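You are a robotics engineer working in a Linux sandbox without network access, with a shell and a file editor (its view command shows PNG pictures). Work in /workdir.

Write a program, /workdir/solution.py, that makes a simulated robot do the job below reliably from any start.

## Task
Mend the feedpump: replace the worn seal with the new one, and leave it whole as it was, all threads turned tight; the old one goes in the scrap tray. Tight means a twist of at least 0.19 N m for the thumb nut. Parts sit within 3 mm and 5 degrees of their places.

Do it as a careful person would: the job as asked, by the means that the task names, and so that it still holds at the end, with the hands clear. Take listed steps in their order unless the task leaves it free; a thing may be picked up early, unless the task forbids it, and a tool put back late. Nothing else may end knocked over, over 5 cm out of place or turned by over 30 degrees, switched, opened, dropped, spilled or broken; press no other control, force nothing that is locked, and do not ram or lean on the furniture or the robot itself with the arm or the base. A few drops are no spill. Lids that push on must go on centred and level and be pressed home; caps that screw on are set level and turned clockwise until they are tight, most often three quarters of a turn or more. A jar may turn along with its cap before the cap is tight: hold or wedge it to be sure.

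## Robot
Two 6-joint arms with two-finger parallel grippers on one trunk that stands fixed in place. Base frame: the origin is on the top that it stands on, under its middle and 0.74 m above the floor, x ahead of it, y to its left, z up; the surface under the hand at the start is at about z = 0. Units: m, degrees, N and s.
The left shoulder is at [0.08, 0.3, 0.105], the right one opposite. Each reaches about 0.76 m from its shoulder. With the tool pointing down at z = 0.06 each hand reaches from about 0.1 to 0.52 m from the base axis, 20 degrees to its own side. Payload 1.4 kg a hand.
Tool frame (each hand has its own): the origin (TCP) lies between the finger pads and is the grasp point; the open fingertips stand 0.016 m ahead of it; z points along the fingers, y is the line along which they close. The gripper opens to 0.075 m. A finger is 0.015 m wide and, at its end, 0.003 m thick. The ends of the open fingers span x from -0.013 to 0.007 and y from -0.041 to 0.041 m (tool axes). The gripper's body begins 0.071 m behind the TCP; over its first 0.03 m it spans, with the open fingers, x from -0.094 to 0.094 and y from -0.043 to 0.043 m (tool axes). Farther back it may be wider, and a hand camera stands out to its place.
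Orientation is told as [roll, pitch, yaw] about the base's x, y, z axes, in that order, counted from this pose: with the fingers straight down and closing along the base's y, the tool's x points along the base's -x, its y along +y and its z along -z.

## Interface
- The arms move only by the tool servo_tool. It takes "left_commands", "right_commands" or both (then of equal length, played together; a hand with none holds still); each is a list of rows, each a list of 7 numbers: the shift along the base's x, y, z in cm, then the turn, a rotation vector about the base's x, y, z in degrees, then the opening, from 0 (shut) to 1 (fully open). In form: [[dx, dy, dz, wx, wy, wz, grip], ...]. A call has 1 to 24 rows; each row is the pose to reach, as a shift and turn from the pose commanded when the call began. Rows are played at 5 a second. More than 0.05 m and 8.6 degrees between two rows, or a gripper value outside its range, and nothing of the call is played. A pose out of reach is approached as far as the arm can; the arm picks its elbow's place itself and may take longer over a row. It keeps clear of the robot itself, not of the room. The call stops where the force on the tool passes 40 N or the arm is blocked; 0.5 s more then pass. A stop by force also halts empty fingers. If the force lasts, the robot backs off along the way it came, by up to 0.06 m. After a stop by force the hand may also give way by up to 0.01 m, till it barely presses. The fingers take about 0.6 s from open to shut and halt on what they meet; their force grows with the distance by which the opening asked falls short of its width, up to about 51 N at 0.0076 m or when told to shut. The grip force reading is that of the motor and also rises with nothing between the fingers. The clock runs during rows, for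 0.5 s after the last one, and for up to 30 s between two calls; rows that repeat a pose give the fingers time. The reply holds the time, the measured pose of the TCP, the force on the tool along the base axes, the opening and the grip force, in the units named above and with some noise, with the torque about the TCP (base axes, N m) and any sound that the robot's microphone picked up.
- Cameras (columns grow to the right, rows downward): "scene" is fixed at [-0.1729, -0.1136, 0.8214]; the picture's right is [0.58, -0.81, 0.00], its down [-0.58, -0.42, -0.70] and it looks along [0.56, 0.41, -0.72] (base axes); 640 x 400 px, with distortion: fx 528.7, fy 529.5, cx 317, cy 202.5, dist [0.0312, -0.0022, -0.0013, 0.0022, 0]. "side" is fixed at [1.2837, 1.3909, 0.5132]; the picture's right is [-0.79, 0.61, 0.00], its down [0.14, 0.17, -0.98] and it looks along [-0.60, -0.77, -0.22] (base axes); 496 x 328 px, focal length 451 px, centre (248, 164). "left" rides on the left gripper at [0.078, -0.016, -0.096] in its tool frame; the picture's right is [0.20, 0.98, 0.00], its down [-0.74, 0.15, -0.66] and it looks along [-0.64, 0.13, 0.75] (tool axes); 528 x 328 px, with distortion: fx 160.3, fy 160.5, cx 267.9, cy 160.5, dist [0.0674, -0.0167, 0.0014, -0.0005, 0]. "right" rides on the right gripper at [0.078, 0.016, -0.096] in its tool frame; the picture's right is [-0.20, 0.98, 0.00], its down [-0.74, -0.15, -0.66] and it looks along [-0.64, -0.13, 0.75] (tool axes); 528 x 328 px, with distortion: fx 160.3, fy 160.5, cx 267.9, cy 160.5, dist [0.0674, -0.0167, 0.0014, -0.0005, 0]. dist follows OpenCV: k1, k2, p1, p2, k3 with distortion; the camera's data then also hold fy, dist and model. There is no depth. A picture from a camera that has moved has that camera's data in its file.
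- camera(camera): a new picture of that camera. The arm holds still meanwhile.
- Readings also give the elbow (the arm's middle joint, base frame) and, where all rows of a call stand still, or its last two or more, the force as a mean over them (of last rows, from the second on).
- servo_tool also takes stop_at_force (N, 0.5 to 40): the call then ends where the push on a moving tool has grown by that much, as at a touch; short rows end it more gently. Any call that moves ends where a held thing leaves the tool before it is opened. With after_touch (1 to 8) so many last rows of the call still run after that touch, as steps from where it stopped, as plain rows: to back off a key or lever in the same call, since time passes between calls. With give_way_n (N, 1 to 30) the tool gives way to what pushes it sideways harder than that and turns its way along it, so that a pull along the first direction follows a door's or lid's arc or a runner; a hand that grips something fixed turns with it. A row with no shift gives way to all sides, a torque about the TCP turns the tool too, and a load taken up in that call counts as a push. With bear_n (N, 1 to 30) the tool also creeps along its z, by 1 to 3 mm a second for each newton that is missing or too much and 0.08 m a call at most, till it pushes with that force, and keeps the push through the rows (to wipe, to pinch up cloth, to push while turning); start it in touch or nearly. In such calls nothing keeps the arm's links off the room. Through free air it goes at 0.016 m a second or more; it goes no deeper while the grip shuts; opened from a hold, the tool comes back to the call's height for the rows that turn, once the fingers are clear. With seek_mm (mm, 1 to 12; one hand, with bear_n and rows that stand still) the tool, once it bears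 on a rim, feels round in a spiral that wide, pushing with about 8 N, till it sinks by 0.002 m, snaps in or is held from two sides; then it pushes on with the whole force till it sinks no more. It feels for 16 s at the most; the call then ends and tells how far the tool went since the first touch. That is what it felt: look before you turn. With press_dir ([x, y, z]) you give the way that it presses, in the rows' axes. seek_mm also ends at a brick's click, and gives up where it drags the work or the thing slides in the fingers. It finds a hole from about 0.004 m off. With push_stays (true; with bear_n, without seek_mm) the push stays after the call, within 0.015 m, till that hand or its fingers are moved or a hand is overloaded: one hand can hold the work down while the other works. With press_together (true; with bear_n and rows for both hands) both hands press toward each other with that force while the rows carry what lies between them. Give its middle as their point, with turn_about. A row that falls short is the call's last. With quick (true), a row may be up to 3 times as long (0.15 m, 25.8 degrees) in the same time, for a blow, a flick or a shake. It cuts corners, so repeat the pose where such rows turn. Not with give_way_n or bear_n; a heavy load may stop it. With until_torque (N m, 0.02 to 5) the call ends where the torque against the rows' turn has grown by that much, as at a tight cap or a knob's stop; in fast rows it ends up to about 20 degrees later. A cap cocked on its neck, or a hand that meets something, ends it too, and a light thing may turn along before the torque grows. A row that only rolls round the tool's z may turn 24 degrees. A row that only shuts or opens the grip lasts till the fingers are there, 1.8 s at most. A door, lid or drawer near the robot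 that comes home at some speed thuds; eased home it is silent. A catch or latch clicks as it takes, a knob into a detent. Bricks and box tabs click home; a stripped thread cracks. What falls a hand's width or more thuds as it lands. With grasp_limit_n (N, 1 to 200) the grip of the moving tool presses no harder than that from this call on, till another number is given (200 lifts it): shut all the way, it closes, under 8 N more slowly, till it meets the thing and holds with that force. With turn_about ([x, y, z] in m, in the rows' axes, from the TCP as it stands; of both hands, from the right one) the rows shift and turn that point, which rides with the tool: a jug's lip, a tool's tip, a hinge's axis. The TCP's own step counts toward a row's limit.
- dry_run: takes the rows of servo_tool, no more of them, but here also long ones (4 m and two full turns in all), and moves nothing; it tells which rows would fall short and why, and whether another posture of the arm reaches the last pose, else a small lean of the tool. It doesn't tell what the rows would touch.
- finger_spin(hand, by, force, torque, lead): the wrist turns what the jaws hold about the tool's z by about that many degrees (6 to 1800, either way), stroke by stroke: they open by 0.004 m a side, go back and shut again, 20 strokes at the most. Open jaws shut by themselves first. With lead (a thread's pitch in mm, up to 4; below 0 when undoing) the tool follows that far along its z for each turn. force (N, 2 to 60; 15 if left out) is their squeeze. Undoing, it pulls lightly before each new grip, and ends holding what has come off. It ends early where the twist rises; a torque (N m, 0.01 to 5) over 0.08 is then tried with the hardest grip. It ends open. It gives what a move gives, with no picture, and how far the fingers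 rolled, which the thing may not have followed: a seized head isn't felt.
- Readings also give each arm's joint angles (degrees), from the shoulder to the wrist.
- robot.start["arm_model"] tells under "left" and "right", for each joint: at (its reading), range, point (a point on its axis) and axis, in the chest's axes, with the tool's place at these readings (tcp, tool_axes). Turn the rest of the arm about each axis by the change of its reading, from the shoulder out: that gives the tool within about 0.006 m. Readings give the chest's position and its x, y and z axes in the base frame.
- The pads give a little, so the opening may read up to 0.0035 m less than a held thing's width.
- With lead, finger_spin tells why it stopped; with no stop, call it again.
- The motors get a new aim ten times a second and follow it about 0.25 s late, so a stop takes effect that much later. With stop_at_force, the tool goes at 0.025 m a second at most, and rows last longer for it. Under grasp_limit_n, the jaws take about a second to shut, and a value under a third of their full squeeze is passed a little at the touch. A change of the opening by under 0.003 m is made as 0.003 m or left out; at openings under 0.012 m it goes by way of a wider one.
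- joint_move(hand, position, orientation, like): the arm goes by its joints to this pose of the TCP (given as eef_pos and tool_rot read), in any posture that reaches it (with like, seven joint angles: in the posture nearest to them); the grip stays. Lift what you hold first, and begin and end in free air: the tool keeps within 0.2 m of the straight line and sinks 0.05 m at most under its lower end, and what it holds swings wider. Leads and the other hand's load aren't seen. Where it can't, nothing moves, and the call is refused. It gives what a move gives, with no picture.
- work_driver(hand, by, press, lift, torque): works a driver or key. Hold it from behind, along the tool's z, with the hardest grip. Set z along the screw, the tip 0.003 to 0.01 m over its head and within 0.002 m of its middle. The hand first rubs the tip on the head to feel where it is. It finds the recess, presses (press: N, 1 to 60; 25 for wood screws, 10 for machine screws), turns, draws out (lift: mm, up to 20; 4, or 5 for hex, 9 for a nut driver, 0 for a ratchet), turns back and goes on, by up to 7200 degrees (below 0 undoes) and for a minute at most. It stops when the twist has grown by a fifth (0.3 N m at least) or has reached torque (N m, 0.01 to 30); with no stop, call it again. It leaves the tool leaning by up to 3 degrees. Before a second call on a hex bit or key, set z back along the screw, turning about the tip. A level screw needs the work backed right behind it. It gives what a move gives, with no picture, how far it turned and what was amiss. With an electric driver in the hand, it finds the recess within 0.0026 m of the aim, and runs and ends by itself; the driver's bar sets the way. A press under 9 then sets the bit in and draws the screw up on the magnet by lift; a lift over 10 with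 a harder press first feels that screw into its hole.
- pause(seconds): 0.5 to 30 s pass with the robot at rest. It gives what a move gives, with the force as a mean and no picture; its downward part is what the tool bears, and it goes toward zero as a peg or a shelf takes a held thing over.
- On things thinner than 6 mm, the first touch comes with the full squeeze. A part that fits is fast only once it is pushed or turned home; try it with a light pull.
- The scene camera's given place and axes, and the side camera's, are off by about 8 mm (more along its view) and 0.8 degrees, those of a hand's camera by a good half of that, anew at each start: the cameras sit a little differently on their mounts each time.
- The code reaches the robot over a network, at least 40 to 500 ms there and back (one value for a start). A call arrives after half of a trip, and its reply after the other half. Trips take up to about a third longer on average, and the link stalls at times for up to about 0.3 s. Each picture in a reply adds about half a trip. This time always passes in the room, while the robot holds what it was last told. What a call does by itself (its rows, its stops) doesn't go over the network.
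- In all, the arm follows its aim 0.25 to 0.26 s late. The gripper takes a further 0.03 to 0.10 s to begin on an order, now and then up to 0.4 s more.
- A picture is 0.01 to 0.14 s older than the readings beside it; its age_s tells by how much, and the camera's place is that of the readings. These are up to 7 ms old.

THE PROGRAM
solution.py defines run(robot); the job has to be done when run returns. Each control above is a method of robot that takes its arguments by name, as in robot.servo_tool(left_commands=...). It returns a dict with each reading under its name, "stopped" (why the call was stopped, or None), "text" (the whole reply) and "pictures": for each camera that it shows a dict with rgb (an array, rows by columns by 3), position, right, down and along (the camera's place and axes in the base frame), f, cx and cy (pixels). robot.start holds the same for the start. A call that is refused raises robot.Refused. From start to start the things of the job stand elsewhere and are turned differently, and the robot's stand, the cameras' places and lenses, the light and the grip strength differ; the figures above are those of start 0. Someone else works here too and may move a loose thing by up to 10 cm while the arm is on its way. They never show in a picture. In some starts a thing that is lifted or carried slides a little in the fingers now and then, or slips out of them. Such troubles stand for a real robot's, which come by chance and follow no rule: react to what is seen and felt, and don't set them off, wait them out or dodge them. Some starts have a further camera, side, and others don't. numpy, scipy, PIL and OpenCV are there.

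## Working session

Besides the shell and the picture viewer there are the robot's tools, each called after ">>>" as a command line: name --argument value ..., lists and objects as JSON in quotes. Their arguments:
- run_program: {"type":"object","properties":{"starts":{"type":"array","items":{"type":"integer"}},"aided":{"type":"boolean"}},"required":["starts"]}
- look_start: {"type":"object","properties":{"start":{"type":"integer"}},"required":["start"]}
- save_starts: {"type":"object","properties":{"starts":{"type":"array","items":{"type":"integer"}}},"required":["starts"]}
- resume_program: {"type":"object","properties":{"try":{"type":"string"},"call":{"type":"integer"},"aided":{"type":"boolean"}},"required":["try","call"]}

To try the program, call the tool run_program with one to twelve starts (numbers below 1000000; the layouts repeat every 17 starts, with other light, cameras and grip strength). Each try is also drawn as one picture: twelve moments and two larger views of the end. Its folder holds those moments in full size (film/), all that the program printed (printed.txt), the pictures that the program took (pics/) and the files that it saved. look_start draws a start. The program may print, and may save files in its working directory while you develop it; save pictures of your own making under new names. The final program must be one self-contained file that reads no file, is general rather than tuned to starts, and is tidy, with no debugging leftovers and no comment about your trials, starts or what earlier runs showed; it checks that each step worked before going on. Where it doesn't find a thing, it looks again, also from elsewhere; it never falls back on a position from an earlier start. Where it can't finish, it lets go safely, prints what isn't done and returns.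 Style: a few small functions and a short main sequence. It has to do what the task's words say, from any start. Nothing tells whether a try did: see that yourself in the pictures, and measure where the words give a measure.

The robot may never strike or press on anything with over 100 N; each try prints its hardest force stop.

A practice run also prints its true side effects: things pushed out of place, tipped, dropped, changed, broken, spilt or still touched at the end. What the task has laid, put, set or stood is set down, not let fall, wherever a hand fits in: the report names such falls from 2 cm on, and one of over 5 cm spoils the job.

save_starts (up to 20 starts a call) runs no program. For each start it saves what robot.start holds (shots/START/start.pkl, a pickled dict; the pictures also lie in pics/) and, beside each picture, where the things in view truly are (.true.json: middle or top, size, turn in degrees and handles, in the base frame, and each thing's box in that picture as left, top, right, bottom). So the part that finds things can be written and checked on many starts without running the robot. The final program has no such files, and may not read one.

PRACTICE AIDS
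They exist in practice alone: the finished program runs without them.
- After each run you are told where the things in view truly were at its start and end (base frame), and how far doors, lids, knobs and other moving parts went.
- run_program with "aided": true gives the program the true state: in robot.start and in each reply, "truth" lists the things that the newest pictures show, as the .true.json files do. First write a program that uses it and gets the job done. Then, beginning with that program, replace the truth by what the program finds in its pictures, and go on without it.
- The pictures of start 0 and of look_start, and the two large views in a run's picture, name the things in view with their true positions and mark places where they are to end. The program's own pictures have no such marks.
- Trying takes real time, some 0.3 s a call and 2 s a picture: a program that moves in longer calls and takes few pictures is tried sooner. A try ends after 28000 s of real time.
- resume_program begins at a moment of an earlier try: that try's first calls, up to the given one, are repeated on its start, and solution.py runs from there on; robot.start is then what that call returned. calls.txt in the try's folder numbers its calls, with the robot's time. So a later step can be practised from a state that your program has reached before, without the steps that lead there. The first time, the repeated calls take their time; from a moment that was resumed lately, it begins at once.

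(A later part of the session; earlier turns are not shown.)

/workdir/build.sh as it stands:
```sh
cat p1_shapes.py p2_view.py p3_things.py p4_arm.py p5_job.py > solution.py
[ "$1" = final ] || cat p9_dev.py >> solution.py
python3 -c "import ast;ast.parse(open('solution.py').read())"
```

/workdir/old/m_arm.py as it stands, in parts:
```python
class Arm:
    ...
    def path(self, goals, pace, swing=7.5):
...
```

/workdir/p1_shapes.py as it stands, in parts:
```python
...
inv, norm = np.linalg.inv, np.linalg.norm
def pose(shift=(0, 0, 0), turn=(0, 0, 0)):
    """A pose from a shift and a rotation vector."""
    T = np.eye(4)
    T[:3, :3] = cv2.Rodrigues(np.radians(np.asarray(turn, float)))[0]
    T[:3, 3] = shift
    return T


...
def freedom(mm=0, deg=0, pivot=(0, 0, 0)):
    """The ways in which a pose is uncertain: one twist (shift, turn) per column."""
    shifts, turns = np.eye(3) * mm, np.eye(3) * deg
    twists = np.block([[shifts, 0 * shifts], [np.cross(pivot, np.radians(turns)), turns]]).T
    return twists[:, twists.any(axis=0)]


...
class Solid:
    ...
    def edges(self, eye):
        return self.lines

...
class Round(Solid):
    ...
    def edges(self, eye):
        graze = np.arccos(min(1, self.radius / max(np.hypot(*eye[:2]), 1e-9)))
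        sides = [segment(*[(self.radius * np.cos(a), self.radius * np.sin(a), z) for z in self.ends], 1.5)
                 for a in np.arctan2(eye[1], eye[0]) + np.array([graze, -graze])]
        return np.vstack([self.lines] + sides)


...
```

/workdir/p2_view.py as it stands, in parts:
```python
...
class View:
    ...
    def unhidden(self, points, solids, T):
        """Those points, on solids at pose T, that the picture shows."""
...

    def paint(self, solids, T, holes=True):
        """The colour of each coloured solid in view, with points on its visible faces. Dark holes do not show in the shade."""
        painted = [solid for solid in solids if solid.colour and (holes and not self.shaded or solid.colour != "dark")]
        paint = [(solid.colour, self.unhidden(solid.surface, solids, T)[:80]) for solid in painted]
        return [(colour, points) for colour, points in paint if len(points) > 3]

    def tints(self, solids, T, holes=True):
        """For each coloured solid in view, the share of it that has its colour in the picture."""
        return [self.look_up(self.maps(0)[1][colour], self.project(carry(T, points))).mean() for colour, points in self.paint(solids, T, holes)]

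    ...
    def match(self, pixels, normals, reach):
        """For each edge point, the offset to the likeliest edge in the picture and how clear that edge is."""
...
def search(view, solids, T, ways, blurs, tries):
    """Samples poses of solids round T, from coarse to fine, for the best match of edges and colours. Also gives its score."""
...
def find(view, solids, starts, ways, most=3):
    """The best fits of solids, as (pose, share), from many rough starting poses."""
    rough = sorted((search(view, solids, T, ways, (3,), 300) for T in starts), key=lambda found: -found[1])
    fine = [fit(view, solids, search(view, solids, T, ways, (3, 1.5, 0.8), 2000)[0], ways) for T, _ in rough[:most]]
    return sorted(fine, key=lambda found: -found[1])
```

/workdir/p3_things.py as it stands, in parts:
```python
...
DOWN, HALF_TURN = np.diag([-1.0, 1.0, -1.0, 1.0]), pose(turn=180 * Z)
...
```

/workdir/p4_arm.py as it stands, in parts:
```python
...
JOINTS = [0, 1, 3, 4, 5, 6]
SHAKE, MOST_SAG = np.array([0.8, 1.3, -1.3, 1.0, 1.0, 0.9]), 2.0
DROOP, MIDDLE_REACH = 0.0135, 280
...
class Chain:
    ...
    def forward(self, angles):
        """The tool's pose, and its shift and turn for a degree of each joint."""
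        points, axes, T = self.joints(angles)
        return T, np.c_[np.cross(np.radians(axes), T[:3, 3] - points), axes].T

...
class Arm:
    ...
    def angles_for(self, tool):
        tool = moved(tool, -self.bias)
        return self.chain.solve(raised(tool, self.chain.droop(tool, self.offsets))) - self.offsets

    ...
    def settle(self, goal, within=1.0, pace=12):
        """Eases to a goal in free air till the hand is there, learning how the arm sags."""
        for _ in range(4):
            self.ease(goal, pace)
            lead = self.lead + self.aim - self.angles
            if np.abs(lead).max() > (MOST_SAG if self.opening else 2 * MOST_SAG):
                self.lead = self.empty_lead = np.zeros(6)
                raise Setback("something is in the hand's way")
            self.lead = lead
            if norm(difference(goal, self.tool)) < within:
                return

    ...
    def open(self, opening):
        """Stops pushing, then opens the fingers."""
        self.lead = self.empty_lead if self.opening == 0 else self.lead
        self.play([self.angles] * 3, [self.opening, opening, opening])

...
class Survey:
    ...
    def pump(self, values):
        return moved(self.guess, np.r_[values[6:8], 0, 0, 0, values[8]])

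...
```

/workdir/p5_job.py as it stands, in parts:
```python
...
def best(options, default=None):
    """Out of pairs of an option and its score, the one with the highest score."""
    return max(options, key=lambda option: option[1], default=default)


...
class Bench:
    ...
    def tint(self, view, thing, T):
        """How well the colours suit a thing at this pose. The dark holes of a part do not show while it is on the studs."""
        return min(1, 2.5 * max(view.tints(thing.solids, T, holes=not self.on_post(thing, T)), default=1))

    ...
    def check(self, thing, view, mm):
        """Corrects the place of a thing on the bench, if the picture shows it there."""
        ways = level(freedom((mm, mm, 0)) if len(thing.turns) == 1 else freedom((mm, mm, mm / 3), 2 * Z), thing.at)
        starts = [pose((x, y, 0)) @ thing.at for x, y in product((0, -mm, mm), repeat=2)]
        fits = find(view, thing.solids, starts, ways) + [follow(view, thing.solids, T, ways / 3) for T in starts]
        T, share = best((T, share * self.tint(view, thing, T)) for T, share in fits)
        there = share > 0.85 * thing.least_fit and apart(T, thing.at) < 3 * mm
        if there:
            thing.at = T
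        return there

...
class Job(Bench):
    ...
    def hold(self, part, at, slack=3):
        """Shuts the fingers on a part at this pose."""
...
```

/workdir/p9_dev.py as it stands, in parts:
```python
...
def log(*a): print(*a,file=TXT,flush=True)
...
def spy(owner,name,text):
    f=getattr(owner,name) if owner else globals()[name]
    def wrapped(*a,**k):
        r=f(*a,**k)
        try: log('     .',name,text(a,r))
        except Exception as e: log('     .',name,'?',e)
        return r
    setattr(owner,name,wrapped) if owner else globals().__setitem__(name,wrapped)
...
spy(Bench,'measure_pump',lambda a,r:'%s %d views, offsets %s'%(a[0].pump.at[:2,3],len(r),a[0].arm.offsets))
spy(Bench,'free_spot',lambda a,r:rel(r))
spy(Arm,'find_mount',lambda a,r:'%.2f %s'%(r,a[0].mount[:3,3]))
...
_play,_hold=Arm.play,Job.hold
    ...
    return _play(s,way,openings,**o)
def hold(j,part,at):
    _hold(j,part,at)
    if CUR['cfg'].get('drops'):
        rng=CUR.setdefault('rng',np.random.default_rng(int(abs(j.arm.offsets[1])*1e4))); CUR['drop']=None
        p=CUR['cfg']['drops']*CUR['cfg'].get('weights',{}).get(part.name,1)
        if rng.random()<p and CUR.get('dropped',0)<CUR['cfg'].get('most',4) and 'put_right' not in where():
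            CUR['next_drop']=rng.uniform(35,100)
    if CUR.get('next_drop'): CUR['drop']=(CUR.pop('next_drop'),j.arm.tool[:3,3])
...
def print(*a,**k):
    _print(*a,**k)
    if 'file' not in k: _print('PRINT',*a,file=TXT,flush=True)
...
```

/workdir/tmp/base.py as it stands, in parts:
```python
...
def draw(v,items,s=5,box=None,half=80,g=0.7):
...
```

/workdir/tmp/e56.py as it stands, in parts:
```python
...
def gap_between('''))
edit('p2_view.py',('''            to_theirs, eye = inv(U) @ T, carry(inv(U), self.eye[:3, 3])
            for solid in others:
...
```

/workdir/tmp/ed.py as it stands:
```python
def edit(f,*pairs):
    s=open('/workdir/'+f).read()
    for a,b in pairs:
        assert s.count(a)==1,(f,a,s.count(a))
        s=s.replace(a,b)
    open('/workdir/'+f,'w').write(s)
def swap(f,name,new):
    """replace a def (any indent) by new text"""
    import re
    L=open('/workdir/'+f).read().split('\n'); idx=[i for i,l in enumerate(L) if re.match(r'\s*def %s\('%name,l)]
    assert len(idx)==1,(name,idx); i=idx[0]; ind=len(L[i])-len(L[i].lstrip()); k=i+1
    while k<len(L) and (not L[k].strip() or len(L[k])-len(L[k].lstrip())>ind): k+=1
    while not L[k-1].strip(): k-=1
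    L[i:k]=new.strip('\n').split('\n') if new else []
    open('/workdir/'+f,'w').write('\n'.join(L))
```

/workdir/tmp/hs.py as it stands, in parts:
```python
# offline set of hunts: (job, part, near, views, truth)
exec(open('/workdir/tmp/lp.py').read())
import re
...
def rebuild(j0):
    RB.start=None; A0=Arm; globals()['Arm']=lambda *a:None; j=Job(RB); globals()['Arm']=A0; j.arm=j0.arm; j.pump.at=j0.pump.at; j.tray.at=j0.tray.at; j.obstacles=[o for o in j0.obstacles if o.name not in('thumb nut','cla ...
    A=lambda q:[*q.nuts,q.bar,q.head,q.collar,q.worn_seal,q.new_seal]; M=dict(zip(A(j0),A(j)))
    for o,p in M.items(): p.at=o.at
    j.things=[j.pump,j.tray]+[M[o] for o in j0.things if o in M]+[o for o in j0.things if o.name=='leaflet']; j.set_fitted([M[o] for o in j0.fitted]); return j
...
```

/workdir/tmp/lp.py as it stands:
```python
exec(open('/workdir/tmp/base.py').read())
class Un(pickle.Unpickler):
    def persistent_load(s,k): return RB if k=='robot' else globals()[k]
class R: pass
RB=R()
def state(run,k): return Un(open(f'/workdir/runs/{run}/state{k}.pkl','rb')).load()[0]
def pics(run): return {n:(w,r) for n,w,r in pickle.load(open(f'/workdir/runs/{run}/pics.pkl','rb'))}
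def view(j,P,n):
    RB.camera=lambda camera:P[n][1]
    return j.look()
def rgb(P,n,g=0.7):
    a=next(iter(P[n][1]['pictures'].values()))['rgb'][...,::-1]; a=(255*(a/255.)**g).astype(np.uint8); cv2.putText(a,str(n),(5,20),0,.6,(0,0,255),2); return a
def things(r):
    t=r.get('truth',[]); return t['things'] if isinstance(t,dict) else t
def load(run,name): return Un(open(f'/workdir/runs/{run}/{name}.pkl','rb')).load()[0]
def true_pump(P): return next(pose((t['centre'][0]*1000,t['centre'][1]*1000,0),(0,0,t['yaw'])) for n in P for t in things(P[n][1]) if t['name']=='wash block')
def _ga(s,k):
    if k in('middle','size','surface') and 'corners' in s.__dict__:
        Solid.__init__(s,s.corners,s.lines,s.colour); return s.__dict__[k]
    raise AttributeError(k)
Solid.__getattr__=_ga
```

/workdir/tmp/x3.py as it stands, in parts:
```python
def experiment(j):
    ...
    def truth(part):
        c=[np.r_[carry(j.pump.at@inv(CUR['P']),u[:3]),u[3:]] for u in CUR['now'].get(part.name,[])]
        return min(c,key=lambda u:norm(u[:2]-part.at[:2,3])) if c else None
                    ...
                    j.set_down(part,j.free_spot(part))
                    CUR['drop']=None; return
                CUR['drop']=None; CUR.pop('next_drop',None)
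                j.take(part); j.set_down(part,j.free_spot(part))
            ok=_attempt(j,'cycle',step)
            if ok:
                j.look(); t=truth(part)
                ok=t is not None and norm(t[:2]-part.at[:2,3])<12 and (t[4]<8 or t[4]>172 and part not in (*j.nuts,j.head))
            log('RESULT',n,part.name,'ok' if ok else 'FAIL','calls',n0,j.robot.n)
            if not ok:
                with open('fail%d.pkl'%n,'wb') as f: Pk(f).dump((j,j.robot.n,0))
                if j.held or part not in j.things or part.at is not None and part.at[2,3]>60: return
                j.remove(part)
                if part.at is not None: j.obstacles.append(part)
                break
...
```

>>> run_program --starts '[221,223,230,231,232,233,234,235,237,238,239,253]'

```text
start 221: the program ran to its end; ended at 1364 s after 498 calls; force stops 0; side effects: none; picture: runs/034_start221/film.png
truly, at the start (base frame, m): wash block middle [0.392, 0.272, 0.054], turned -135.0 degrees; new seal middle [0.455, 0.177, 0.005], turned 20.0 degrees; pump head middle [0.392, 0.272, 0.082], turned -135.0 degrees; clamp bar middle [0.392, 0.272, 0.107], turned -135.0 degrees; thumb nut middle [0.412, 0.292, 0.117], turned -135.0 degrees; thumb nut middle [0.373, 0.252, 0.117], turned -135.0 degrees; pmp scrap top [0.251, 0.131, 0.004], turned -135.0 degrees; scrap tray middle [0.251, 0.131, 0.013], turned -135.0 degrees; leaflet middle [0.572, -0.001, 0.133], turned -152.0 degrees
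truly, at the end (base frame, m): wash block middle [0.392, 0.272, 0.054], turned -135.0 degrees; pump head middle [0.392, 0.272, 0.082], turned -135.0 degrees; clamp bar middle [0.393, 0.272, 0.106], turned -135.0 degrees; thumb nut middle [0.412, 0.292, 0.117], turned 79.0 degrees; thumb nut middle [0.373, 0.252, 0.117], turned -17.0 degrees; worn seal middle [0.253, 0.13, 0.009], turned -165.0 degrees; pmp scrap top [0.251, 0.131, 0.004], turned -135.0 degrees; scrap tray middle [0.251, 0.131, 0.013], turned -135.0 degrees; leaflet middle [0.572, -0.001, 0.133], turned -152.0 degrees
fit the seal collar: something is in the hand's way
fit the pump head: the fingers did not get down beside the pump head
fit the pump head: the fingers did not get down beside the pump head
fit the pump head: the fingers did not get down beside the pump head
fit the pump head: the fingers did not get down beside the pump head
The pump has its new seal and is whole again.

start 223: the program ran to its end; ended at 806 s after 276 calls; force stops 0; side effects: none; picture: runs/034_start223/film.png
truly, at the start (base frame, m): wash block middle [0.322, 0.202, 0.054], turned -135.0 degrees; new seal middle [0.343, 0.349, 0.005], turned 82.0 degrees; pump head middle [0.322, 0.202, 0.082], turned -135.0 degrees; clamp bar middle [0.322, 0.202, 0.107], turned -135.0 degrees; thumb nut middle [0.342, 0.221, 0.117], turned -135.0 degrees; thumb nut middle [0.302, 0.182, 0.117], turned -135.0 degrees; pmp scrap top [0.18, 0.06, 0.004], turned -135.0 degrees; scrap tray middle [0.18, 0.06, 0.013], turned -135.0 degrees; leaflet middle [0.591, -0.003, 0.133], turned -122.0 degrees
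truly, at the end (base frame, m): wash block middle [0.322, 0.202, 0.054], turned -135.0 degrees; support ring middle [0.322, 0.202, 0.066], turned -135.0 degrees; new seal middle [0.322, 0.201, 0.075], turned 95.0 degrees; seal collar middle [0.321, 0.201, 0.085], turned -120.0 degrees; pump head middle [0.493, 0.375, 0.02], turned -136.0 degrees; clamp bar middle [0.181, 0.2, 0.005], turned -135.0 degrees; thumb nut middle [0.436, 0.288, 0.007], turned 148.0 degrees; thumb nut middle [0.254, 0.33, 0.007], turned 141.0 degrees; worn seal middle [0.182, 0.056, 0.009], turned 135.0 degrees; pmp scrap top [0.18, 0.06, 0.004], turned -135.0 degrees; scrap tray middle [0.18, 0.06, 0.013], turned -135.0 degrees; leaflet middle [0.591, -0.003, 0.133], turned -122.0 degrees
fit the pump head: the fingers did not get down beside the pump head
fit the pump head: the fingers did not get down beside the pump head
fit the pump head: the fingers did not get down beside the pump head
fit the pump head: the fingers did not get down beside the pump head
fit the pump head: the fingers did not get down beside the pump head
fit the pump head: the fingers did not get down beside the pump head
Not done: fit the pump head, fit the clamp bar, screw on a thumb nut, screw on a thumb nut, tighten a thumb nut again, tighten a thumb nut again, take the hand away

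start 230: the program ran to its end; ended at 1470 s after 496 calls; force stops 0; side effects: none; picture: runs/034_start230/film.png
truly, at the start (base frame, m): wash block middle [0.322, 0.202, 0.054], turned -135.0 degrees; new seal middle [0.485, 0.246, 0.005], turned -46.0 degrees; pump head middle [0.322, 0.202, 0.082], turned -135.0 degrees; clamp bar middle [0.322, 0.202, 0.107], turned -135.0 degrees; thumb nut middle [0.342, 0.221, 0.117], turned -135.0 degrees; thumb nut middle [0.302, 0.182, 0.117], turned -135.0 degrees; pmp scrap top [0.18, 0.06, 0.004], turned -135.0 degrees; scrap tray middle [0.18, 0.06, 0.013], turned -135.0 degrees; leaflet middle [0.552, -0.043, 0.133], turned -145.0 degrees
truly, at the end (base frame, m): wash block middle [0.322, 0.202, 0.054], turned -135.0 degrees; new seal middle [0.322, 0.201, 0.075], turned -6.0 degrees; pump head middle [0.322, 0.202, 0.082], turned -136.0 degrees; clamp bar middle [0.321, 0.201, 0.106], turned -136.0 degrees; thumb nut middle [0.342, 0.221, 0.117], turned 55.0 degrees; thumb nut middle [0.302, 0.182, 0.117], turned 124.0 degrees; worn seal middle [0.181, 0.057, 0.009], turned 134.0 degrees; pmp scrap top [0.18, 0.06, 0.004], turned -135.0 degrees; scrap tray middle [0.18, 0.06, 0.013], turned -135.0 degrees; leaflet middle [0.552, -0.043, 0.133], turned -145.0 degrees
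fit the pump head: the fingers did not get down beside the pump head
screw on a thumb nut: stopped in row 5 (left hand): the held thing left the tool; the commanded pose is now the measured one
The pump has its new seal and is whole again.

start 231: the program ran to its end; ended at 1471 s after 489 calls; force stops 0; side effects: none; picture: runs/034_start231/film.png
truly, at the start (base frame, m): wash block middle [0.322, 0.343, 0.054], turned -135.0 degrees; new seal middle [0.251, 0.38, 0.005], turned -42.0 degrees; pump head middle [0.322, 0.343, 0.082], turned -135.0 degrees; clamp bar middle [0.322, 0.343, 0.106], turned -135.0 degrees; thumb nut middle [0.342, 0.363, 0.117], turned -135.0 degrees; thumb nut middle [0.302, 0.323, 0.117], turned -135.0 degrees; pmp scrap top [0.18, 0.202, 0.004], turned -135.0 degrees; leaflet middle [0.439, 0.111, 0.133], turned -115.0 degrees; scrap tray middle [0.18, 0.202, 0.013], turned -135.0 degrees
truly, at the end (base frame, m): wash block middle [0.322, 0.343, 0.054], turned -135.0 degrees; new seal middle [0.322, 0.343, 0.075], turned 53.0 degrees; pump head middle [0.322, 0.343, 0.082], turned -136.0 degrees; clamp bar middle [0.321, 0.343, 0.106], turned -136.0 degrees; thumb nut middle [0.342, 0.363, 0.117], turned 75.0 degrees; thumb nut middle [0.302, 0.323, 0.117], turned 86.0 degrees; worn seal middle [0.183, 0.201, 0.009], turned -135.0 degrees; pmp scrap top [0.18, 0.201, 0.004], turned -135.0 degrees; scrap tray middle [0.18, 0.201, 0.013], turned -135.0 degrees; leaflet middle [0.439, 0.111, 0.133], turned -115.0 degrees
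fit the pump head: the fingers did not get down beside the pump head
fit the pump head: the fingers did not get down beside the pump head
fit the pump head: the fingers did not get down beside the pump head
fit the pump head: the fingers did not get down beside the pump head
fit the pump head: the fingers did not get down beside the pump head
The pump has its new seal and is whole again.

start 232: the program ran to its end; ended at 773 s after 284 calls; force stops 0; side effects: none; picture: runs/034_start232/film.png
truly, at the start (base frame, m): wash block middle [0.357, 0.237, 0.054], turned -135.0 degrees; new seal middle [0.506, 0.493, 0.005], turned -143.0 degrees; pump head middle [0.357, 0.237, 0.082], turned -135.0 degrees; clamp bar middle [0.357, 0.237, 0.106], turned -135.0 degrees; thumb nut middle [0.377, 0.257, 0.117], turned -135.0 degrees; thumb nut middle [0.337, 0.217, 0.117], turned -135.0 degrees; pmp scrap top [0.216, 0.095, 0.004], turned -135.0 degrees; scrap tray middle [0.216, 0.095, 0.013], turned -135.0 degrees; leaflet middle [0.504, -0.015, 0.133], turned -115.0 degrees
truly, at the end (base frame, m): wash block middle [0.357, 0.237, 0.054], turned -135.0 degrees; support ring middle [0.357, 0.237, 0.066], turned -135.0 degrees; new seal middle [0.357, 0.237, 0.075], turned 145.0 degrees; seal collar middle [0.357, 0.237, 0.085], turned -135.0 degrees; pump head middle [0.371, 0.425, 0.02], turned -135.0 degrees; clamp bar middle [0.231, 0.308, 0.005], turned -135.0 degrees; thumb nut middle [0.288, 0.366, 0.007], turned -174.0 degrees; thumb nut middle [0.429, 0.368, 0.007], turned 175.0 degrees; worn seal middle [0.219, 0.094, 0.009], turned -135.0 degrees; pmp scrap top [0.216, 0.095, 0.004], turned -135.0 degrees; scrap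 tray middle [0.216, 0.095, 0.013], turned -135.0 degrees; leaflet middle [0.504, -0.015, 0.133], turned -115.0 degrees
fit the pump head: the fingers did not get down beside the pump head
fit the pump head: the fingers did not get down beside the pump head
fit the pump head: the fingers did not get down beside the pump head
fit the pump head: the fingers did not get down beside the pump head
fit the pump head: the fingers did not get down beside the pump head
fit the pump head: the fingers did not get down beside the pump head
Not done: fit the pump head, fit the clamp bar, screw on a thumb nut, screw on a thumb nut, tighten a thumb nut again, tighten a thumb nut again, take the hand away

start 233: the program ran to its end; ended at 901 s after 281 calls; force stops 0; side effects: none; picture: runs/034_start233/film.png
truly, at the start (base frame, m): wash block middle [0.357, 0.237, 0.054], turned -135.0 degrees; new seal middle [0.338, 0.457, 0.005], turned 29.0 degrees; pump head middle [0.357, 0.237, 0.082], turned -135.0 degrees; clamp bar middle [0.357, 0.237, 0.107], turned -135.0 degrees; thumb nut middle [0.377, 0.257, 0.117], turned -135.0 degrees; thumb nut middle [0.337, 0.217, 0.117], turned -135.0 degrees; pmp scrap top [0.216, 0.095, 0.004], turned -135.0 degrees; scrap tray middle [0.216, 0.095, 0.013], turned -135.0 degrees; leaflet middle [0.69, 0.022, 0.133], turned -134.0 degrees
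truly, at the end (base frame, m): wash block middle [0.357, 0.237, 0.054], turned -135.0 degrees; support ring middle [0.357, 0.237, 0.066], turned -135.0 degrees; new seal middle [0.357, 0.237, 0.075], turned -57.0 degrees; seal collar middle [0.357, 0.237, 0.085], turned -135.0 degrees; pump head middle [0.526, 0.383, 0.02], turned -134.0 degrees; clamp bar middle [0.217, 0.262, 0.005], turned -136.0 degrees; thumb nut middle [0.43, 0.367, 0.007], turned 171.0 degrees; worn seal middle [0.219, 0.093, 0.009], turned -135.0 degrees; pmp scrap top [0.216, 0.095, 0.004], turned -135.0 degrees; scrap tray middle [0.216, 0.095, 0.013], turned -135.0 degrees; leaflet middle [0.69, 0.022, 0.133], turned -134.0 degrees
fit the pump head: the fingers did not get down beside the pump head
fit the pump head: the fingers did not get down beside the pump head
fit the pump head: the fingers did not get down beside the pump head
fit the pump head: the fingers did not get down beside the pump head
fit the pump head: the fingers did not get down beside the pump head
fit the pump head: the fingers did not get down beside the pump head
Not done: fit the pump head, fit the clamp bar, screw on a thumb nut, screw on a thumb nut, tighten a thumb nut again, tighten a thumb nut again, take the hand away

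start 234: the program ran to its end; ended at 1476 s after 543 calls; force stops 0; side effects: none; picture: runs/034_start234/film.png
truly, at the start (base frame, m): wash block middle [0.322, 0.202, 0.054], turned -135.0 degrees; new seal middle [0.395, 0.182, 0.005], turned -101.0 degrees; pump head middle [0.322, 0.202, 0.082], turned -135.0 degrees; clamp bar middle [0.322, 0.202, 0.107], turned -135.0 degrees; thumb nut middle [0.342, 0.221, 0.117], turned -135.0 degrees; thumb nut middle [0.302, 0.182, 0.117], turned -135.0 degrees; pmp scrap top [0.18, 0.06, 0.004], turned -135.0 degrees; scrap tray middle [0.18, 0.06, 0.013], turned -135.0 degrees; leaflet middle [0.587, -0.019, 0.133], turned -122.0 degrees
truly, at the end (base frame, m): wash block middle [0.322, 0.202, 0.054], turned -135.0 degrees; new seal middle [0.322, 0.202, 0.075], turned -160.0 degrees; pump head middle [0.322, 0.202, 0.082], turned -135.0 degrees; clamp bar middle [0.322, 0.201, 0.106], turned -135.0 degrees; thumb nut middle [0.342, 0.221, 0.117], turned 84.0 degrees; thumb nut middle [0.302, 0.182, 0.117], turned -132.0 degrees; worn seal middle [0.184, 0.055, 0.009], turned 134.0 degrees; pmp scrap top [0.18, 0.06, 0.004], turned -135.0 degrees; scrap tray middle [0.18, 0.06, 0.013], turned -135.0 degrees; leaflet middle [0.587, -0.019, 0.133], turned -122.0 degrees
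The pump has its new seal and is whole again.

start 235: the program ran to its end; ended at 1494 s after 492 calls; force stops 0; side effects: none; picture: runs/034_start235/film.png
truly, at the start (base frame, m): wash block middle [0.286, 0.166, 0.054], turned -135.0 degrees; new seal middle [0.475, 0.177, 0.005], turned 85.0 degrees; pump head middle [0.286, 0.166, 0.082], turned -135.0 degrees; clamp bar middle [0.286, 0.166, 0.107], turned -135.0 degrees; thumb nut middle [0.306, 0.186, 0.117], turned -135.0 degrees; thumb nut middle [0.267, 0.146, 0.117], turned -135.0 degrees; pmp scrap top [0.145, 0.025, 0.004], turned -135.0 degrees; scrap tray middle [0.145, 0.025, 0.013], turned -135.0 degrees; leaflet middle [0.628, -0.026, 0.133], turned -134.0 degrees
truly, at the end (base frame, m): wash block middle [0.286, 0.166, 0.054], turned -135.0 degrees; new seal middle [0.287, 0.166, 0.075], turned 112.0 degrees; pump head middle [0.287, 0.167, 0.082], turned -135.0 degrees; clamp bar middle [0.287, 0.167, 0.106], turned -135.0 degrees; thumb nut middle [0.306, 0.186, 0.117], turned 55.0 degrees; thumb nut middle [0.267, 0.146, 0.117], turned 96.0 degrees; worn seal middle [0.145, 0.02, 0.009], turned -47.0 degrees; pmp scrap top [0.145, 0.025, 0.004], turned -135.0 degrees; scrap tray middle [0.145, 0.025, 0.013], turned -135.0 degrees; leaflet middle [0.628, -0.026, 0.133], turned -134.0 degrees
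fit the pump head: the fingers did not get down beside the pump head
The pump has its new seal and is whole again.

start 237: the program ran to its end; ended at 745 s after 287 calls; force stops 0; side effects: none; picture: runs/034_start237/film.png
truly, at the start (base frame, m): wash block middle [0.357, 0.237, 0.054], turned -135.0 degrees; new seal middle [0.434, 0.341, 0.005], turned -32.0 degrees; pump head middle [0.357, 0.237, 0.082], turned -135.0 degrees; clamp bar middle [0.357, 0.237, 0.107], turned -135.0 degrees; thumb nut middle [0.377, 0.257, 0.117], turned -135.0 degrees; thumb nut middle [0.337, 0.217, 0.117], turned -135.0 degrees; pmp scrap top [0.216, 0.095, 0.004], turned -135.0 degrees; leaflet middle [0.554, 0.082, 0.133], turned -144.0 degrees; scrap tray middle [0.216, 0.095, 0.013], turned -135.0 degrees
truly, at the end (base frame, m): wash block middle [0.357, 0.237, 0.054], turned -135.0 degrees; seal collar middle [0.357, 0.237, 0.085], turned -149.0 degrees; pump head middle [0.375, 0.423, 0.02], turned -136.0 degrees; clamp bar middle [0.202, 0.224, 0.005], turned -135.0 degrees; thumb nut middle [0.23, 0.31, 0.007], turned 118.0 degrees; thumb nut middle [0.289, 0.368, 0.007], turned 141.0 degrees; worn seal middle [0.215, 0.092, 0.009], turned -135.0 degrees; pmp scrap top [0.216, 0.095, 0.004], turned -135.0 degrees; scrap tray middle [0.216, 0.095, 0.013], turned -135.0 degrees; leaflet middle [0.554, 0.082, 0.133], turned -144.0 degrees
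fit the pump head: the fingers did not get down beside the pump head
fit the pump head: the fingers did not get down beside the pump head
fit the pump head: the fingers did not get down beside the pump head
fit the pump head: the fingers did not get down beside the pump head
fit the pump head: the fingers did not get down beside the pump head
fit the pump head: the fingers did not get down beside the pump head
Not done: fit the pump head, fit the clamp bar, screw on a thumb nut, screw on a thumb nut, tighten a thumb nut again, tighten a thumb nut again, take the hand away

start 238: the program ran to its end; ended at 798 s after 287 calls; force stops 0; side effects: none; picture: runs/034_start238/film.png
truly, at the start (base frame, m): wash block middle [0.392, 0.272, 0.054], turned -135.0 degrees; new seal middle [0.455, 0.177, 0.005], turned 20.0 degrees; pump head middle [0.392, 0.272, 0.082], turned -135.0 degrees; clamp bar middle [0.392, 0.272, 0.107], turned -135.0 degrees; thumb nut middle [0.412, 0.292, 0.117], turned -135.0 degrees; thumb nut middle [0.373, 0.252, 0.117], turned -135.0 degrees; pmp scrap top [0.251, 0.131, 0.004], turned -135.0 degrees; scrap tray middle [0.251, 0.131, 0.013], turned -135.0 degrees; leaflet middle [0.572, -0.001, 0.133], turned -152.0 degrees
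truly, at the end (base frame, m): wash block middle [0.392, 0.272, 0.054], turned -135.0 degrees; support ring middle [0.393, 0.272, 0.066], turned -135.0 degrees; new seal middle [0.393, 0.272, 0.075], turned 117.0 degrees; seal collar middle [0.392, 0.272, 0.085], turned -105.0 degrees; pump head middle [0.406, 0.457, 0.02], turned -135.0 degrees; clamp bar middle [0.266, 0.344, 0.005], turned -135.0 degrees; thumb nut middle [0.322, 0.401, 0.007], turned 121.0 degrees; thumb nut middle [0.462, 0.401, 0.007], turned 117.0 degrees; worn seal middle [0.252, 0.132, 0.009], turned -135.0 degrees; pmp scrap top [0.251, 0.131, 0.004], turned -135.0 degrees; scrap tray middle [0.251, 0.131, 0.013], turned -135.0 degrees; leaflet middle [0.572, -0.001, 0.133], turned -152.0 degrees
fit the pump head: the fingers did not get down beside the pump head
fit the pump head: the fingers did not get down beside the pump head
fit the pump head: the fingers did not get down beside the pump head
fit the pump head: the fingers did not get down beside the pump head
fit the pump head: the fingers did not get down beside the pump head
fit the pump head: the fingers did not get down beside the pump head
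Not done: fit the pump head, fit the clamp bar, screw on a thumb nut, screw on a thumb nut, tighten a thumb nut again, tighten a thumb nut again, take the hand away

start 239: the program ran to its end; ended at 1546 s after 511 calls; force stops 0; side effects: none; picture: runs/034_start239/film.png
truly, at the start (base frame, m): wash block middle [0.322, 0.202, 0.054], turned -135.0 degrees; new seal middle [0.398, 0.379, 0.005], turned -47.0 degrees; pump head middle [0.322, 0.202, 0.082], turned -135.0 degrees; clamp bar middle [0.322, 0.202, 0.107], turned -135.0 degrees; thumb nut middle [0.342, 0.221, 0.117], turned -135.0 degrees; thumb nut middle [0.302, 0.182, 0.117], turned -135.0 degrees; pmp scrap top [0.18, 0.06, 0.004], turned -135.0 degrees; scrap tray middle [0.18, 0.06, 0.013], turned -135.0 degrees; leaflet middle [0.526, -0.042, 0.133], turned -144.0 degrees
truly, at the end (base frame, m): wash block middle [0.322, 0.202, 0.054], turned -135.0 degrees; new seal middle [0.322, 0.201, 0.075], turned -30.0 degrees; pump head middle [0.322, 0.202, 0.082], turned -136.0 degrees; clamp bar middle [0.321, 0.201, 0.106], turned -135.0 degrees; thumb nut middle [0.342, 0.221, 0.117], turned 94.0 degrees; thumb nut middle [0.302, 0.182, 0.117], turned 55.0 degrees; worn seal middle [0.183, 0.056, 0.009], turned 136.0 degrees; pmp scrap top [0.18, 0.06, 0.004], turned -135.0 degrees; scrap tray middle [0.18, 0.06, 0.013], turned -135.0 degrees; leaflet middle [0.526, -0.042, 0.133], turned -144.0 degrees
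The pump has its new seal and is whole again.

start 253: the program ran to its end; ended at 1044 s after 392 calls; force stops 0; side effects: none; picture: runs/034_start253/film.png
truly, at the start (base frame, m): wash block middle [0.235, -0.08, 0.054], turned -90.0 degrees; new seal middle [0.222, 0.154, 0.005], turned -41.0 degrees; pump head middle [0.235, -0.08, 0.082], turned -90.0 degrees; clamp bar middle [0.235, -0.08, 0.107], turned -90.0 degrees; thumb nut middle [0.235, -0.052, 0.117], turned -90.0 degrees; thumb nut middle [0.235, -0.108, 0.117], turned -90.0 degrees; pmp scrap top [0.235, -0.28, 0.004], turned -90.0 degrees; scrap tray middle [0.235, -0.28, 0.013], turned -90.0 degrees; leaflet middle [0.564, -0.105, 0.133], turned -80.0 degrees
truly, at the end (base frame, m): wash block middle [0.235, -0.08, 0.054], turned -90.0 degrees; support ring middle [0.235, -0.08, 0.066], turned -90.0 degrees; new seal middle [0.235, -0.08, 0.075], turned 71.0 degrees; seal collar middle [0.235, -0.08, 0.085], turned -105.0 degrees; pump head middle [0.112, 0.14, 0.02], turned -91.0 degrees; clamp bar middle [0.132, 0.02, 0.005], turned -90.0 degrees; thumb nut middle [0.096, -0.121, 0.007], turned -120.0 degrees; thumb nut middle [0.194, 0.061, 0.007], turned -77.0 degrees; worn seal middle [0.24, -0.282, 0.009], turned 179.0 degrees; pmp scrap top [0.235, -0.28, 0.004], turned -90.0 degrees; scrap tray middle [0.235, -0.28, 0.013], turned -90.0 degrees; leaflet middle [0.564, -0.105, 0.133], turned -80.0 degrees
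fit the pump head: the fingers did not get down beside the pump head
fit the pump head: the fingers did not get down beside the pump head
fit the pump head: the fingers did not get down beside the pump head
fit the pump head: the fingers did not get down beside the pump head
fit the pump head: the fingers did not get down beside the pump head
fit the pump head: the fingers did not get down beside the pump head
Not done: fit the pump head, fit the clamp bar, screw on a thumb nut, screw on a thumb nut, tighten a thumb nut again, tighten a thumb nut again, take the hand away
```

```bash
cd /workdir/tmp; grep -B4 -m1 "PRINT fit the pump head" ../runs/034_start232/log.txt | sed 's/   */ /g' | cut -c1-150; grep -B7 -m1 "PRINT fit the seal collar" ../runs/034_start221/log.txt | sed 's/   */ /g' | cut -c1-150; cat > t8.py <<'E'
exec(open('/workdir/tmp/lp.py').read())
ims=[]
for run in ('034_start232','034_start237'):
    P=pics(run); j=state(run,9); n=[n for n in P if P[n][0].startswith('pick_up/look/')][2]; j.arm.bias*=0; j.arm.width=52; v=view(j,P,n); v.shaded=True; p=j.head
    T,s=find(v,p.solids,[p.at],freedom(4,2))[0]; print(n,s,v.tints(p.solids,T),[len(x[1]) for x in v.paint(p.solids,T)])
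    ims.append(draw(v,[(v.edges(p.solids,T)[::2],T)]+[(x[1],T) for x in v.paint(p.solids,T)],s=2,half=110))
cv2.imwrite('o.png',np.hstack(ims))
E
python3 t8.py
```

```text
234 t670 pick_up/touch_down/ease [-112.7 -119.8 17.2][ -0.3 -20.7 -179.5] F [-1 0 4] w51.8 g0 
 . touch_down 0.7
235 PIC pick_up/look/look 
 . check pump head False [0.62, 0.62, 0.62, 0.61, 0.62, 0.59] [-143.9 -121. -0.2][0. 0. 0.5]
PRINT fit the pump head: the fingers did not get down beside the pump head
212 t625 put_on/leave_fitted/let_go/open [-1.4 0.8 88.2][ -0.1 -1.3 179.6] F [-4 0 -1] w32.5 g0 
213 t626 put_on/leave_fitted/let_go/rise/move [ -2.4 2.1 111.4][ -0.2 -1.4 179.5] F [-4 1 -1] w32.5 g0 
==== step 8 fit the seal collar call 213 cpu 115
214 t630 pick_up/approach/travel/go/move [ -2.3 1.7 174.3][ -6. -6.5 -179.9] F [-3 0 -1] w32.5 g0 
215 t632 pick_up/approach/travel/go [-135.5 16.6 112.9][ -7.9 -0.8 -135.9] F [ 2 -1 1] w32.5 g0 
216 t633 pick_up/approach/travel/go/move [-139.3 20.3 46.1][ -0. 1. -135.5] F [-8 -3 -1] w32.5 g0 
217 t636 pick_up/approach/settle/ease [-142.7 21.1 42.4][ 0.3 0.7 -135.2] F [1 0 0] w32.5 g0 
PRINT fit the seal collar: something is in the hand's way
235 0.6281679272651672 [np.float32(0.0)] [5]
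239 0.5089044570922852 [np.float32(0.0)] [10]
```

View /workdir/tmp/o.png

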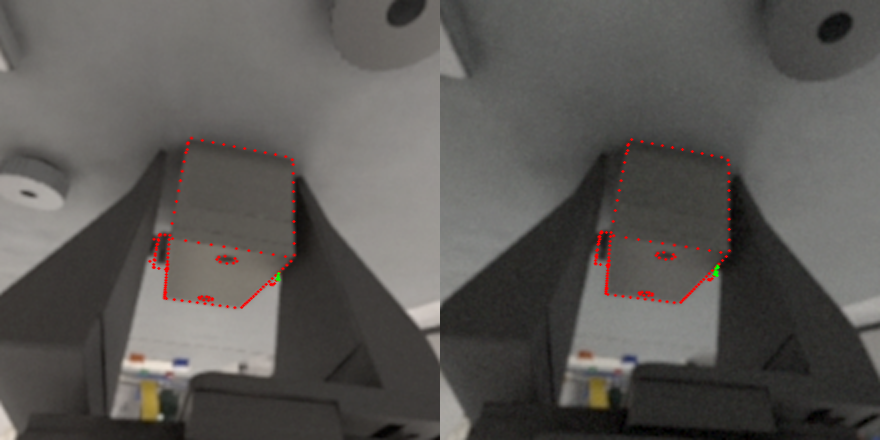

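```bash
cd /workdir/tmp; python3 - <<'E'
from ed import *
swap('p2_view.py','paint','''
    def paint(self, solids, T, holes=True):
        """The colour of each coloured solid in view, with points on its visible faces. Small marks do not show in the shade."""
        painted = [solid for solid in (solids[:1] if self.shaded else solids) if solid.colour and (holes or solid.colour != "dark")]
        paint = [(solid, self.unhidden(solid.surface, solids, T)[:80]) for solid in painted]
        return [(solid.colour, points) for solid, points in paint if len(points) > (3 if solid is solids[0] else 15)]
''')
E
cat > t9.py <<'E'
exec(open('/workdir/tmp/lp.py').read())
import re
out=[]
for d in sorted(glob.glob('/workdir/runs/03[34]_start*')):
    j=state(d.split('/')[-1],1); arm=j.arm; arm.bias*=0; last=None
    for a in open(d+'/log.txt'):
        m=re.findall(r'\[([^\]]*)\]',a)
        if re.match(r'\d+ t\d',a): last=(m,a)
        elif '. settle lead' in a:
            p,e=[np.array(x.split(),float) for x in last[0][:2]]; T=pose(p); T[:3,:3]=Rotation.from_euler('xyz',e,degrees=True).as_matrix()
            an=arm.angles_for(j.pump.at@T@DOWN); lead=np.array(m[0].split(),float)
            if an[0]<900:
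                s=arm.chain.forward(an)[1]@lead; g=float(re.search(r' g(\d+)',last[1]).group(1)) if re.search(r' g(\d+)',last[1]) else 0
                out.append((g>20,norm(s[:3]),norm(s[3:]),abs(lead).max()))
out=np.array(out)
for k in (0,1): o=out[out[:,0]==k,1:]; print(k,len(o),np.percentile(o,[50,95,99,100],axis=0).T.round(1).tolist())
E
python3 t9.py; cat > t8.py <<'E'
exec(open('/workdir/tmp/hs.py').read())
for d in sorted(glob.glob('/workdir/runs/034_start*'))[int(sys.argv[1])::2]:
    run=d.split('/')[-1]; P=pics(run); row=[]
    for k,name in ((9,'head'),(10,'bar'),(11,1),(12,0)):
        if not os.path.exists(d+'/state%d.pkl'%k): continue
        j0,n0,_=Un(open(d+'/state%d.pkl'%k,'rb')).load(); j=rebuild(j0); p=getattr(j,name) if k<11 else j.nuts[name]
        for n in [n for n in P if n>n0 and P[n][0].startswith('pick_up/look')][:2]:
            j.arm.width=p.width+12; v=view(j,P,n); v.shaded='look_at' not in P[n][0]; ok=j.check(p,v,3 if v.shaded else 8)
            row.append('%s%s%s'%(p.name[-3:],'+' if ok else 'FAIL',[round(float(t),1) for t in v.tints(p.solids,p.at)]))
    print(run[9:],' '.join(row))
E
(python3 t8.py 0 > a0.txt 2>&1 &  python3 t8.py 1 > a1.txt 2>&1; wait; cat a0.txt a1.txt)
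```

```text
0 914 [[1.4, 2.5, 3.7, 19.7], [0.4, 1.0, 1.5, 1.9], [0.3, 1.1, 1.3, 2.0]]
1 493 [[2.0, 17.4, 24.5, 27.5], [0.5, 3.9, 4.6, 5.0], [0.4, 1.8, 2.2, 3.3]]
221 ead+[0.2, 1.0] ead+[] bar+[1.0, 1.0] bar+[1.0]
230 ead+[0.3, 1.0] ead+[] bar+[1.0, 1.0] bar+[1.0]
232 ead+[0.2, 1.0] ead+[]
234 ead+[0.0, 0.7] ead+[] bar+[0.6, 1.0] bar+[0.7]
237 ead+[0.2, 1.0] ead+[]
239 ead+[0.4, 1.0] ead+[] bar+[1.0, 1.0] bar+[1.0]
223 ead+[0.3, 1.0] ead+[]
231 ead+[0.2, 0.9] ead+[] bar+[1.0, 1.0] bar+[1.0]
233 ead+[0.3, 1.0] ead+[]
235 ead+[0.4, 0.9] ead+[] bar+[0.2, 1.0] barFAIL[0.1, 0.9]
238 ead+[0.2, 0.9] ead+[]
253 ead+[0.2, 0.9] ead+[]
```

```bash
cd /workdir/tmp; sed -i "s|out.append((g>20,norm(s\[:3\]),norm(s\[3:\]),abs(lead).max()))|out.append((g>20,norm(s[:3]),norm(s[3:]),abs(lead).max())); (g<20 and norm(s[:3])>5) and print(d[-7:],' '.join(last[1].split())[:130],s[:3].round())|" t9.py; python3 t9.py
```

```text
tart221 202 t590 pick_up/approach/settle/ease [ -25.2 -115.5 40.5][ 0.3 0.3 23.9] F [ 2 0 -1] w32.8 g0 [ 1.  2. -5.]
tart221 212 t619 pick_up/approach/settle/ease [ -24.5 -114.8 43.1][-0. 0.3 8.9] F [1 0 4] w32.8 g0 [  2.   2. -10.]
tart221 236 t692 pick_up/approach/settle/ease [ -21.6 -113.1 45.8][-0.1 0.3 8.9] F [-1 -1 6] w33.0 g0 [  2.   6. -19.]
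tart229 254 t722 pick_up/approach/settle/ease [-173.3 21.6 39.9][ 0.1 -15. 179.9] F [ 0 0 -1] w37.8 g0 [1. 0. 6.]
tart233 250 t813 pick_up/approach/settle/ease [-191.4 18.6 72.9][ 0.1 -20. -179.1] F [-2 0 -1] w51.7 g0 [-1. -0. -5.]
0 914 [[1.4, 2.5, 3.7, 19.7], [0.4, 1.0, 1.5, 1.9], [0.3, 1.1, 1.3, 2.0]]
1 493 [[2.0, 17.4, 24.5, 27.5], [0.5, 3.9, 4.6, 5.0], [0.4, 1.8, 2.2, 3.3]]
```

```bash
cd /workdir/tmp; cat > e59.py <<'E'
from ed import *
edit('p4_arm.py',("np.array([0.8, 1.3, -1.3, 1.0, 1.0, 0.9]), 2.0","np.array([0.8, 1.3, -1.3, 1.0, 1.0, 0.9]), 11"),
("if np.abs(lead).max() > (MOST_SAG if self.opening else 2 * MOST_SAG):","if norm(self.chain.forward(self.aim)[1][:3] @ lead) > (MOST_SAG if self.opening else 3 * MOST_SAG):"))
edit('p5_job.py',("best((T, share * self.tint(view, thing, T)) for T, share in fits)","best((T, share * max(self.tint(view, thing, T), 0 if thing.round else 0.6)) for T, share in fits)"))
edit('p9_dev.py',("def hold(j,part,at):\n    _hold(j,part,at)","def hold(j,part,at,**k):\n    _hold(j,part,at,**k)"),
("spy(Bench,'free_spot'","spy(Job,'topple',lambda a,r:'')\nspy(Job,'drag_clear',lambda a,r:'')\nspy(Bench,'free_spot'"))
edit('tmp/x3.py',("log('RESULT',n,part.name,'ok' if ok else 'FAIL','calls',n0,j.robot.n)",
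"log('RESULT',n,part.name,'ok' if ok else 'FAIL','calls',n0,j.robot.n,'yaw %.0f'%((truth(part)[3]-np.degrees(np.arctan2(part.at[1,0],part.at[0,0]))+180)%360-180) if ok else '')"))
E
python3 e59.py; cd ..; sh build.sh; echo '{"code":"/workdir/tmp/x3.py","cycles":{"clamp bar":2,"pump head":3},"calls":500}' > dev.json; cat tmp/R.py
```

```text
import sys,re,glob,numpy as np
V=lambda s:np.array([float(x) for x in s.split()])
for f in sorted(glob.glob(f'/workdir/runs/{sys.argv[1]}_start*/log.txt')):
    cur=None; tr={}
    for l in open(f):
        if l.startswith('==== cycle'): cur=l.split()[2:]; name=' '.join(cur[1:3]); ev=[]; inj=False; before=None
        if 'TRUTH' in l:
            for t in l.split('TRUTH ')[1].split('; '):
                n=t[:t.index(' [')]; new=[V(x) for x in re.findall(r'\[(.*?)\]',t)]
                if cur and inj and n==name:
                    for u in new:
                        if all(np.abs(u-o)[[0,1,2,4]].max()>4 for o in tr.get(n,[])) and (not ev or ev[-1][0]!='H'or 1): ev.append('(%.0f,%.0f,%.0f t%.0f)'%tuple(u[[0,1,2,4]]))
                tr[n]=new
        if l.startswith('INJECT'): inj=True
        if cur and '. hunt' in l:
            a,b=[V(x) for x in re.findall(r'\[(.*?)\]',l)]; R=np.radians(b); ev.append('H[%.0f,%.0f t%.0f]'%(a[0],a[1],np.degrees(np.arccos(np.cos(R[0])*np.cos(R[1])))))
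        if cur and l.startswith('PRINT') and 'injected' not in l: ev.append('!'+l.split(': ',1)[1].strip().replace('the fingers ','').replace('stopped in row','')[:14])
        if l.startswith('RESULT'):
            w=l.split()
            if 'FAIL' in l or len(sys.argv)>2: print(f.split('/')[-2][9:],w[1],cur[3],w[-4],'%s-%s'%(w[-2],w[-1]),' '.join(ev)[:int(sys.argv[2]) if len(sys.argv)>2 else 330])
            cur=None
```

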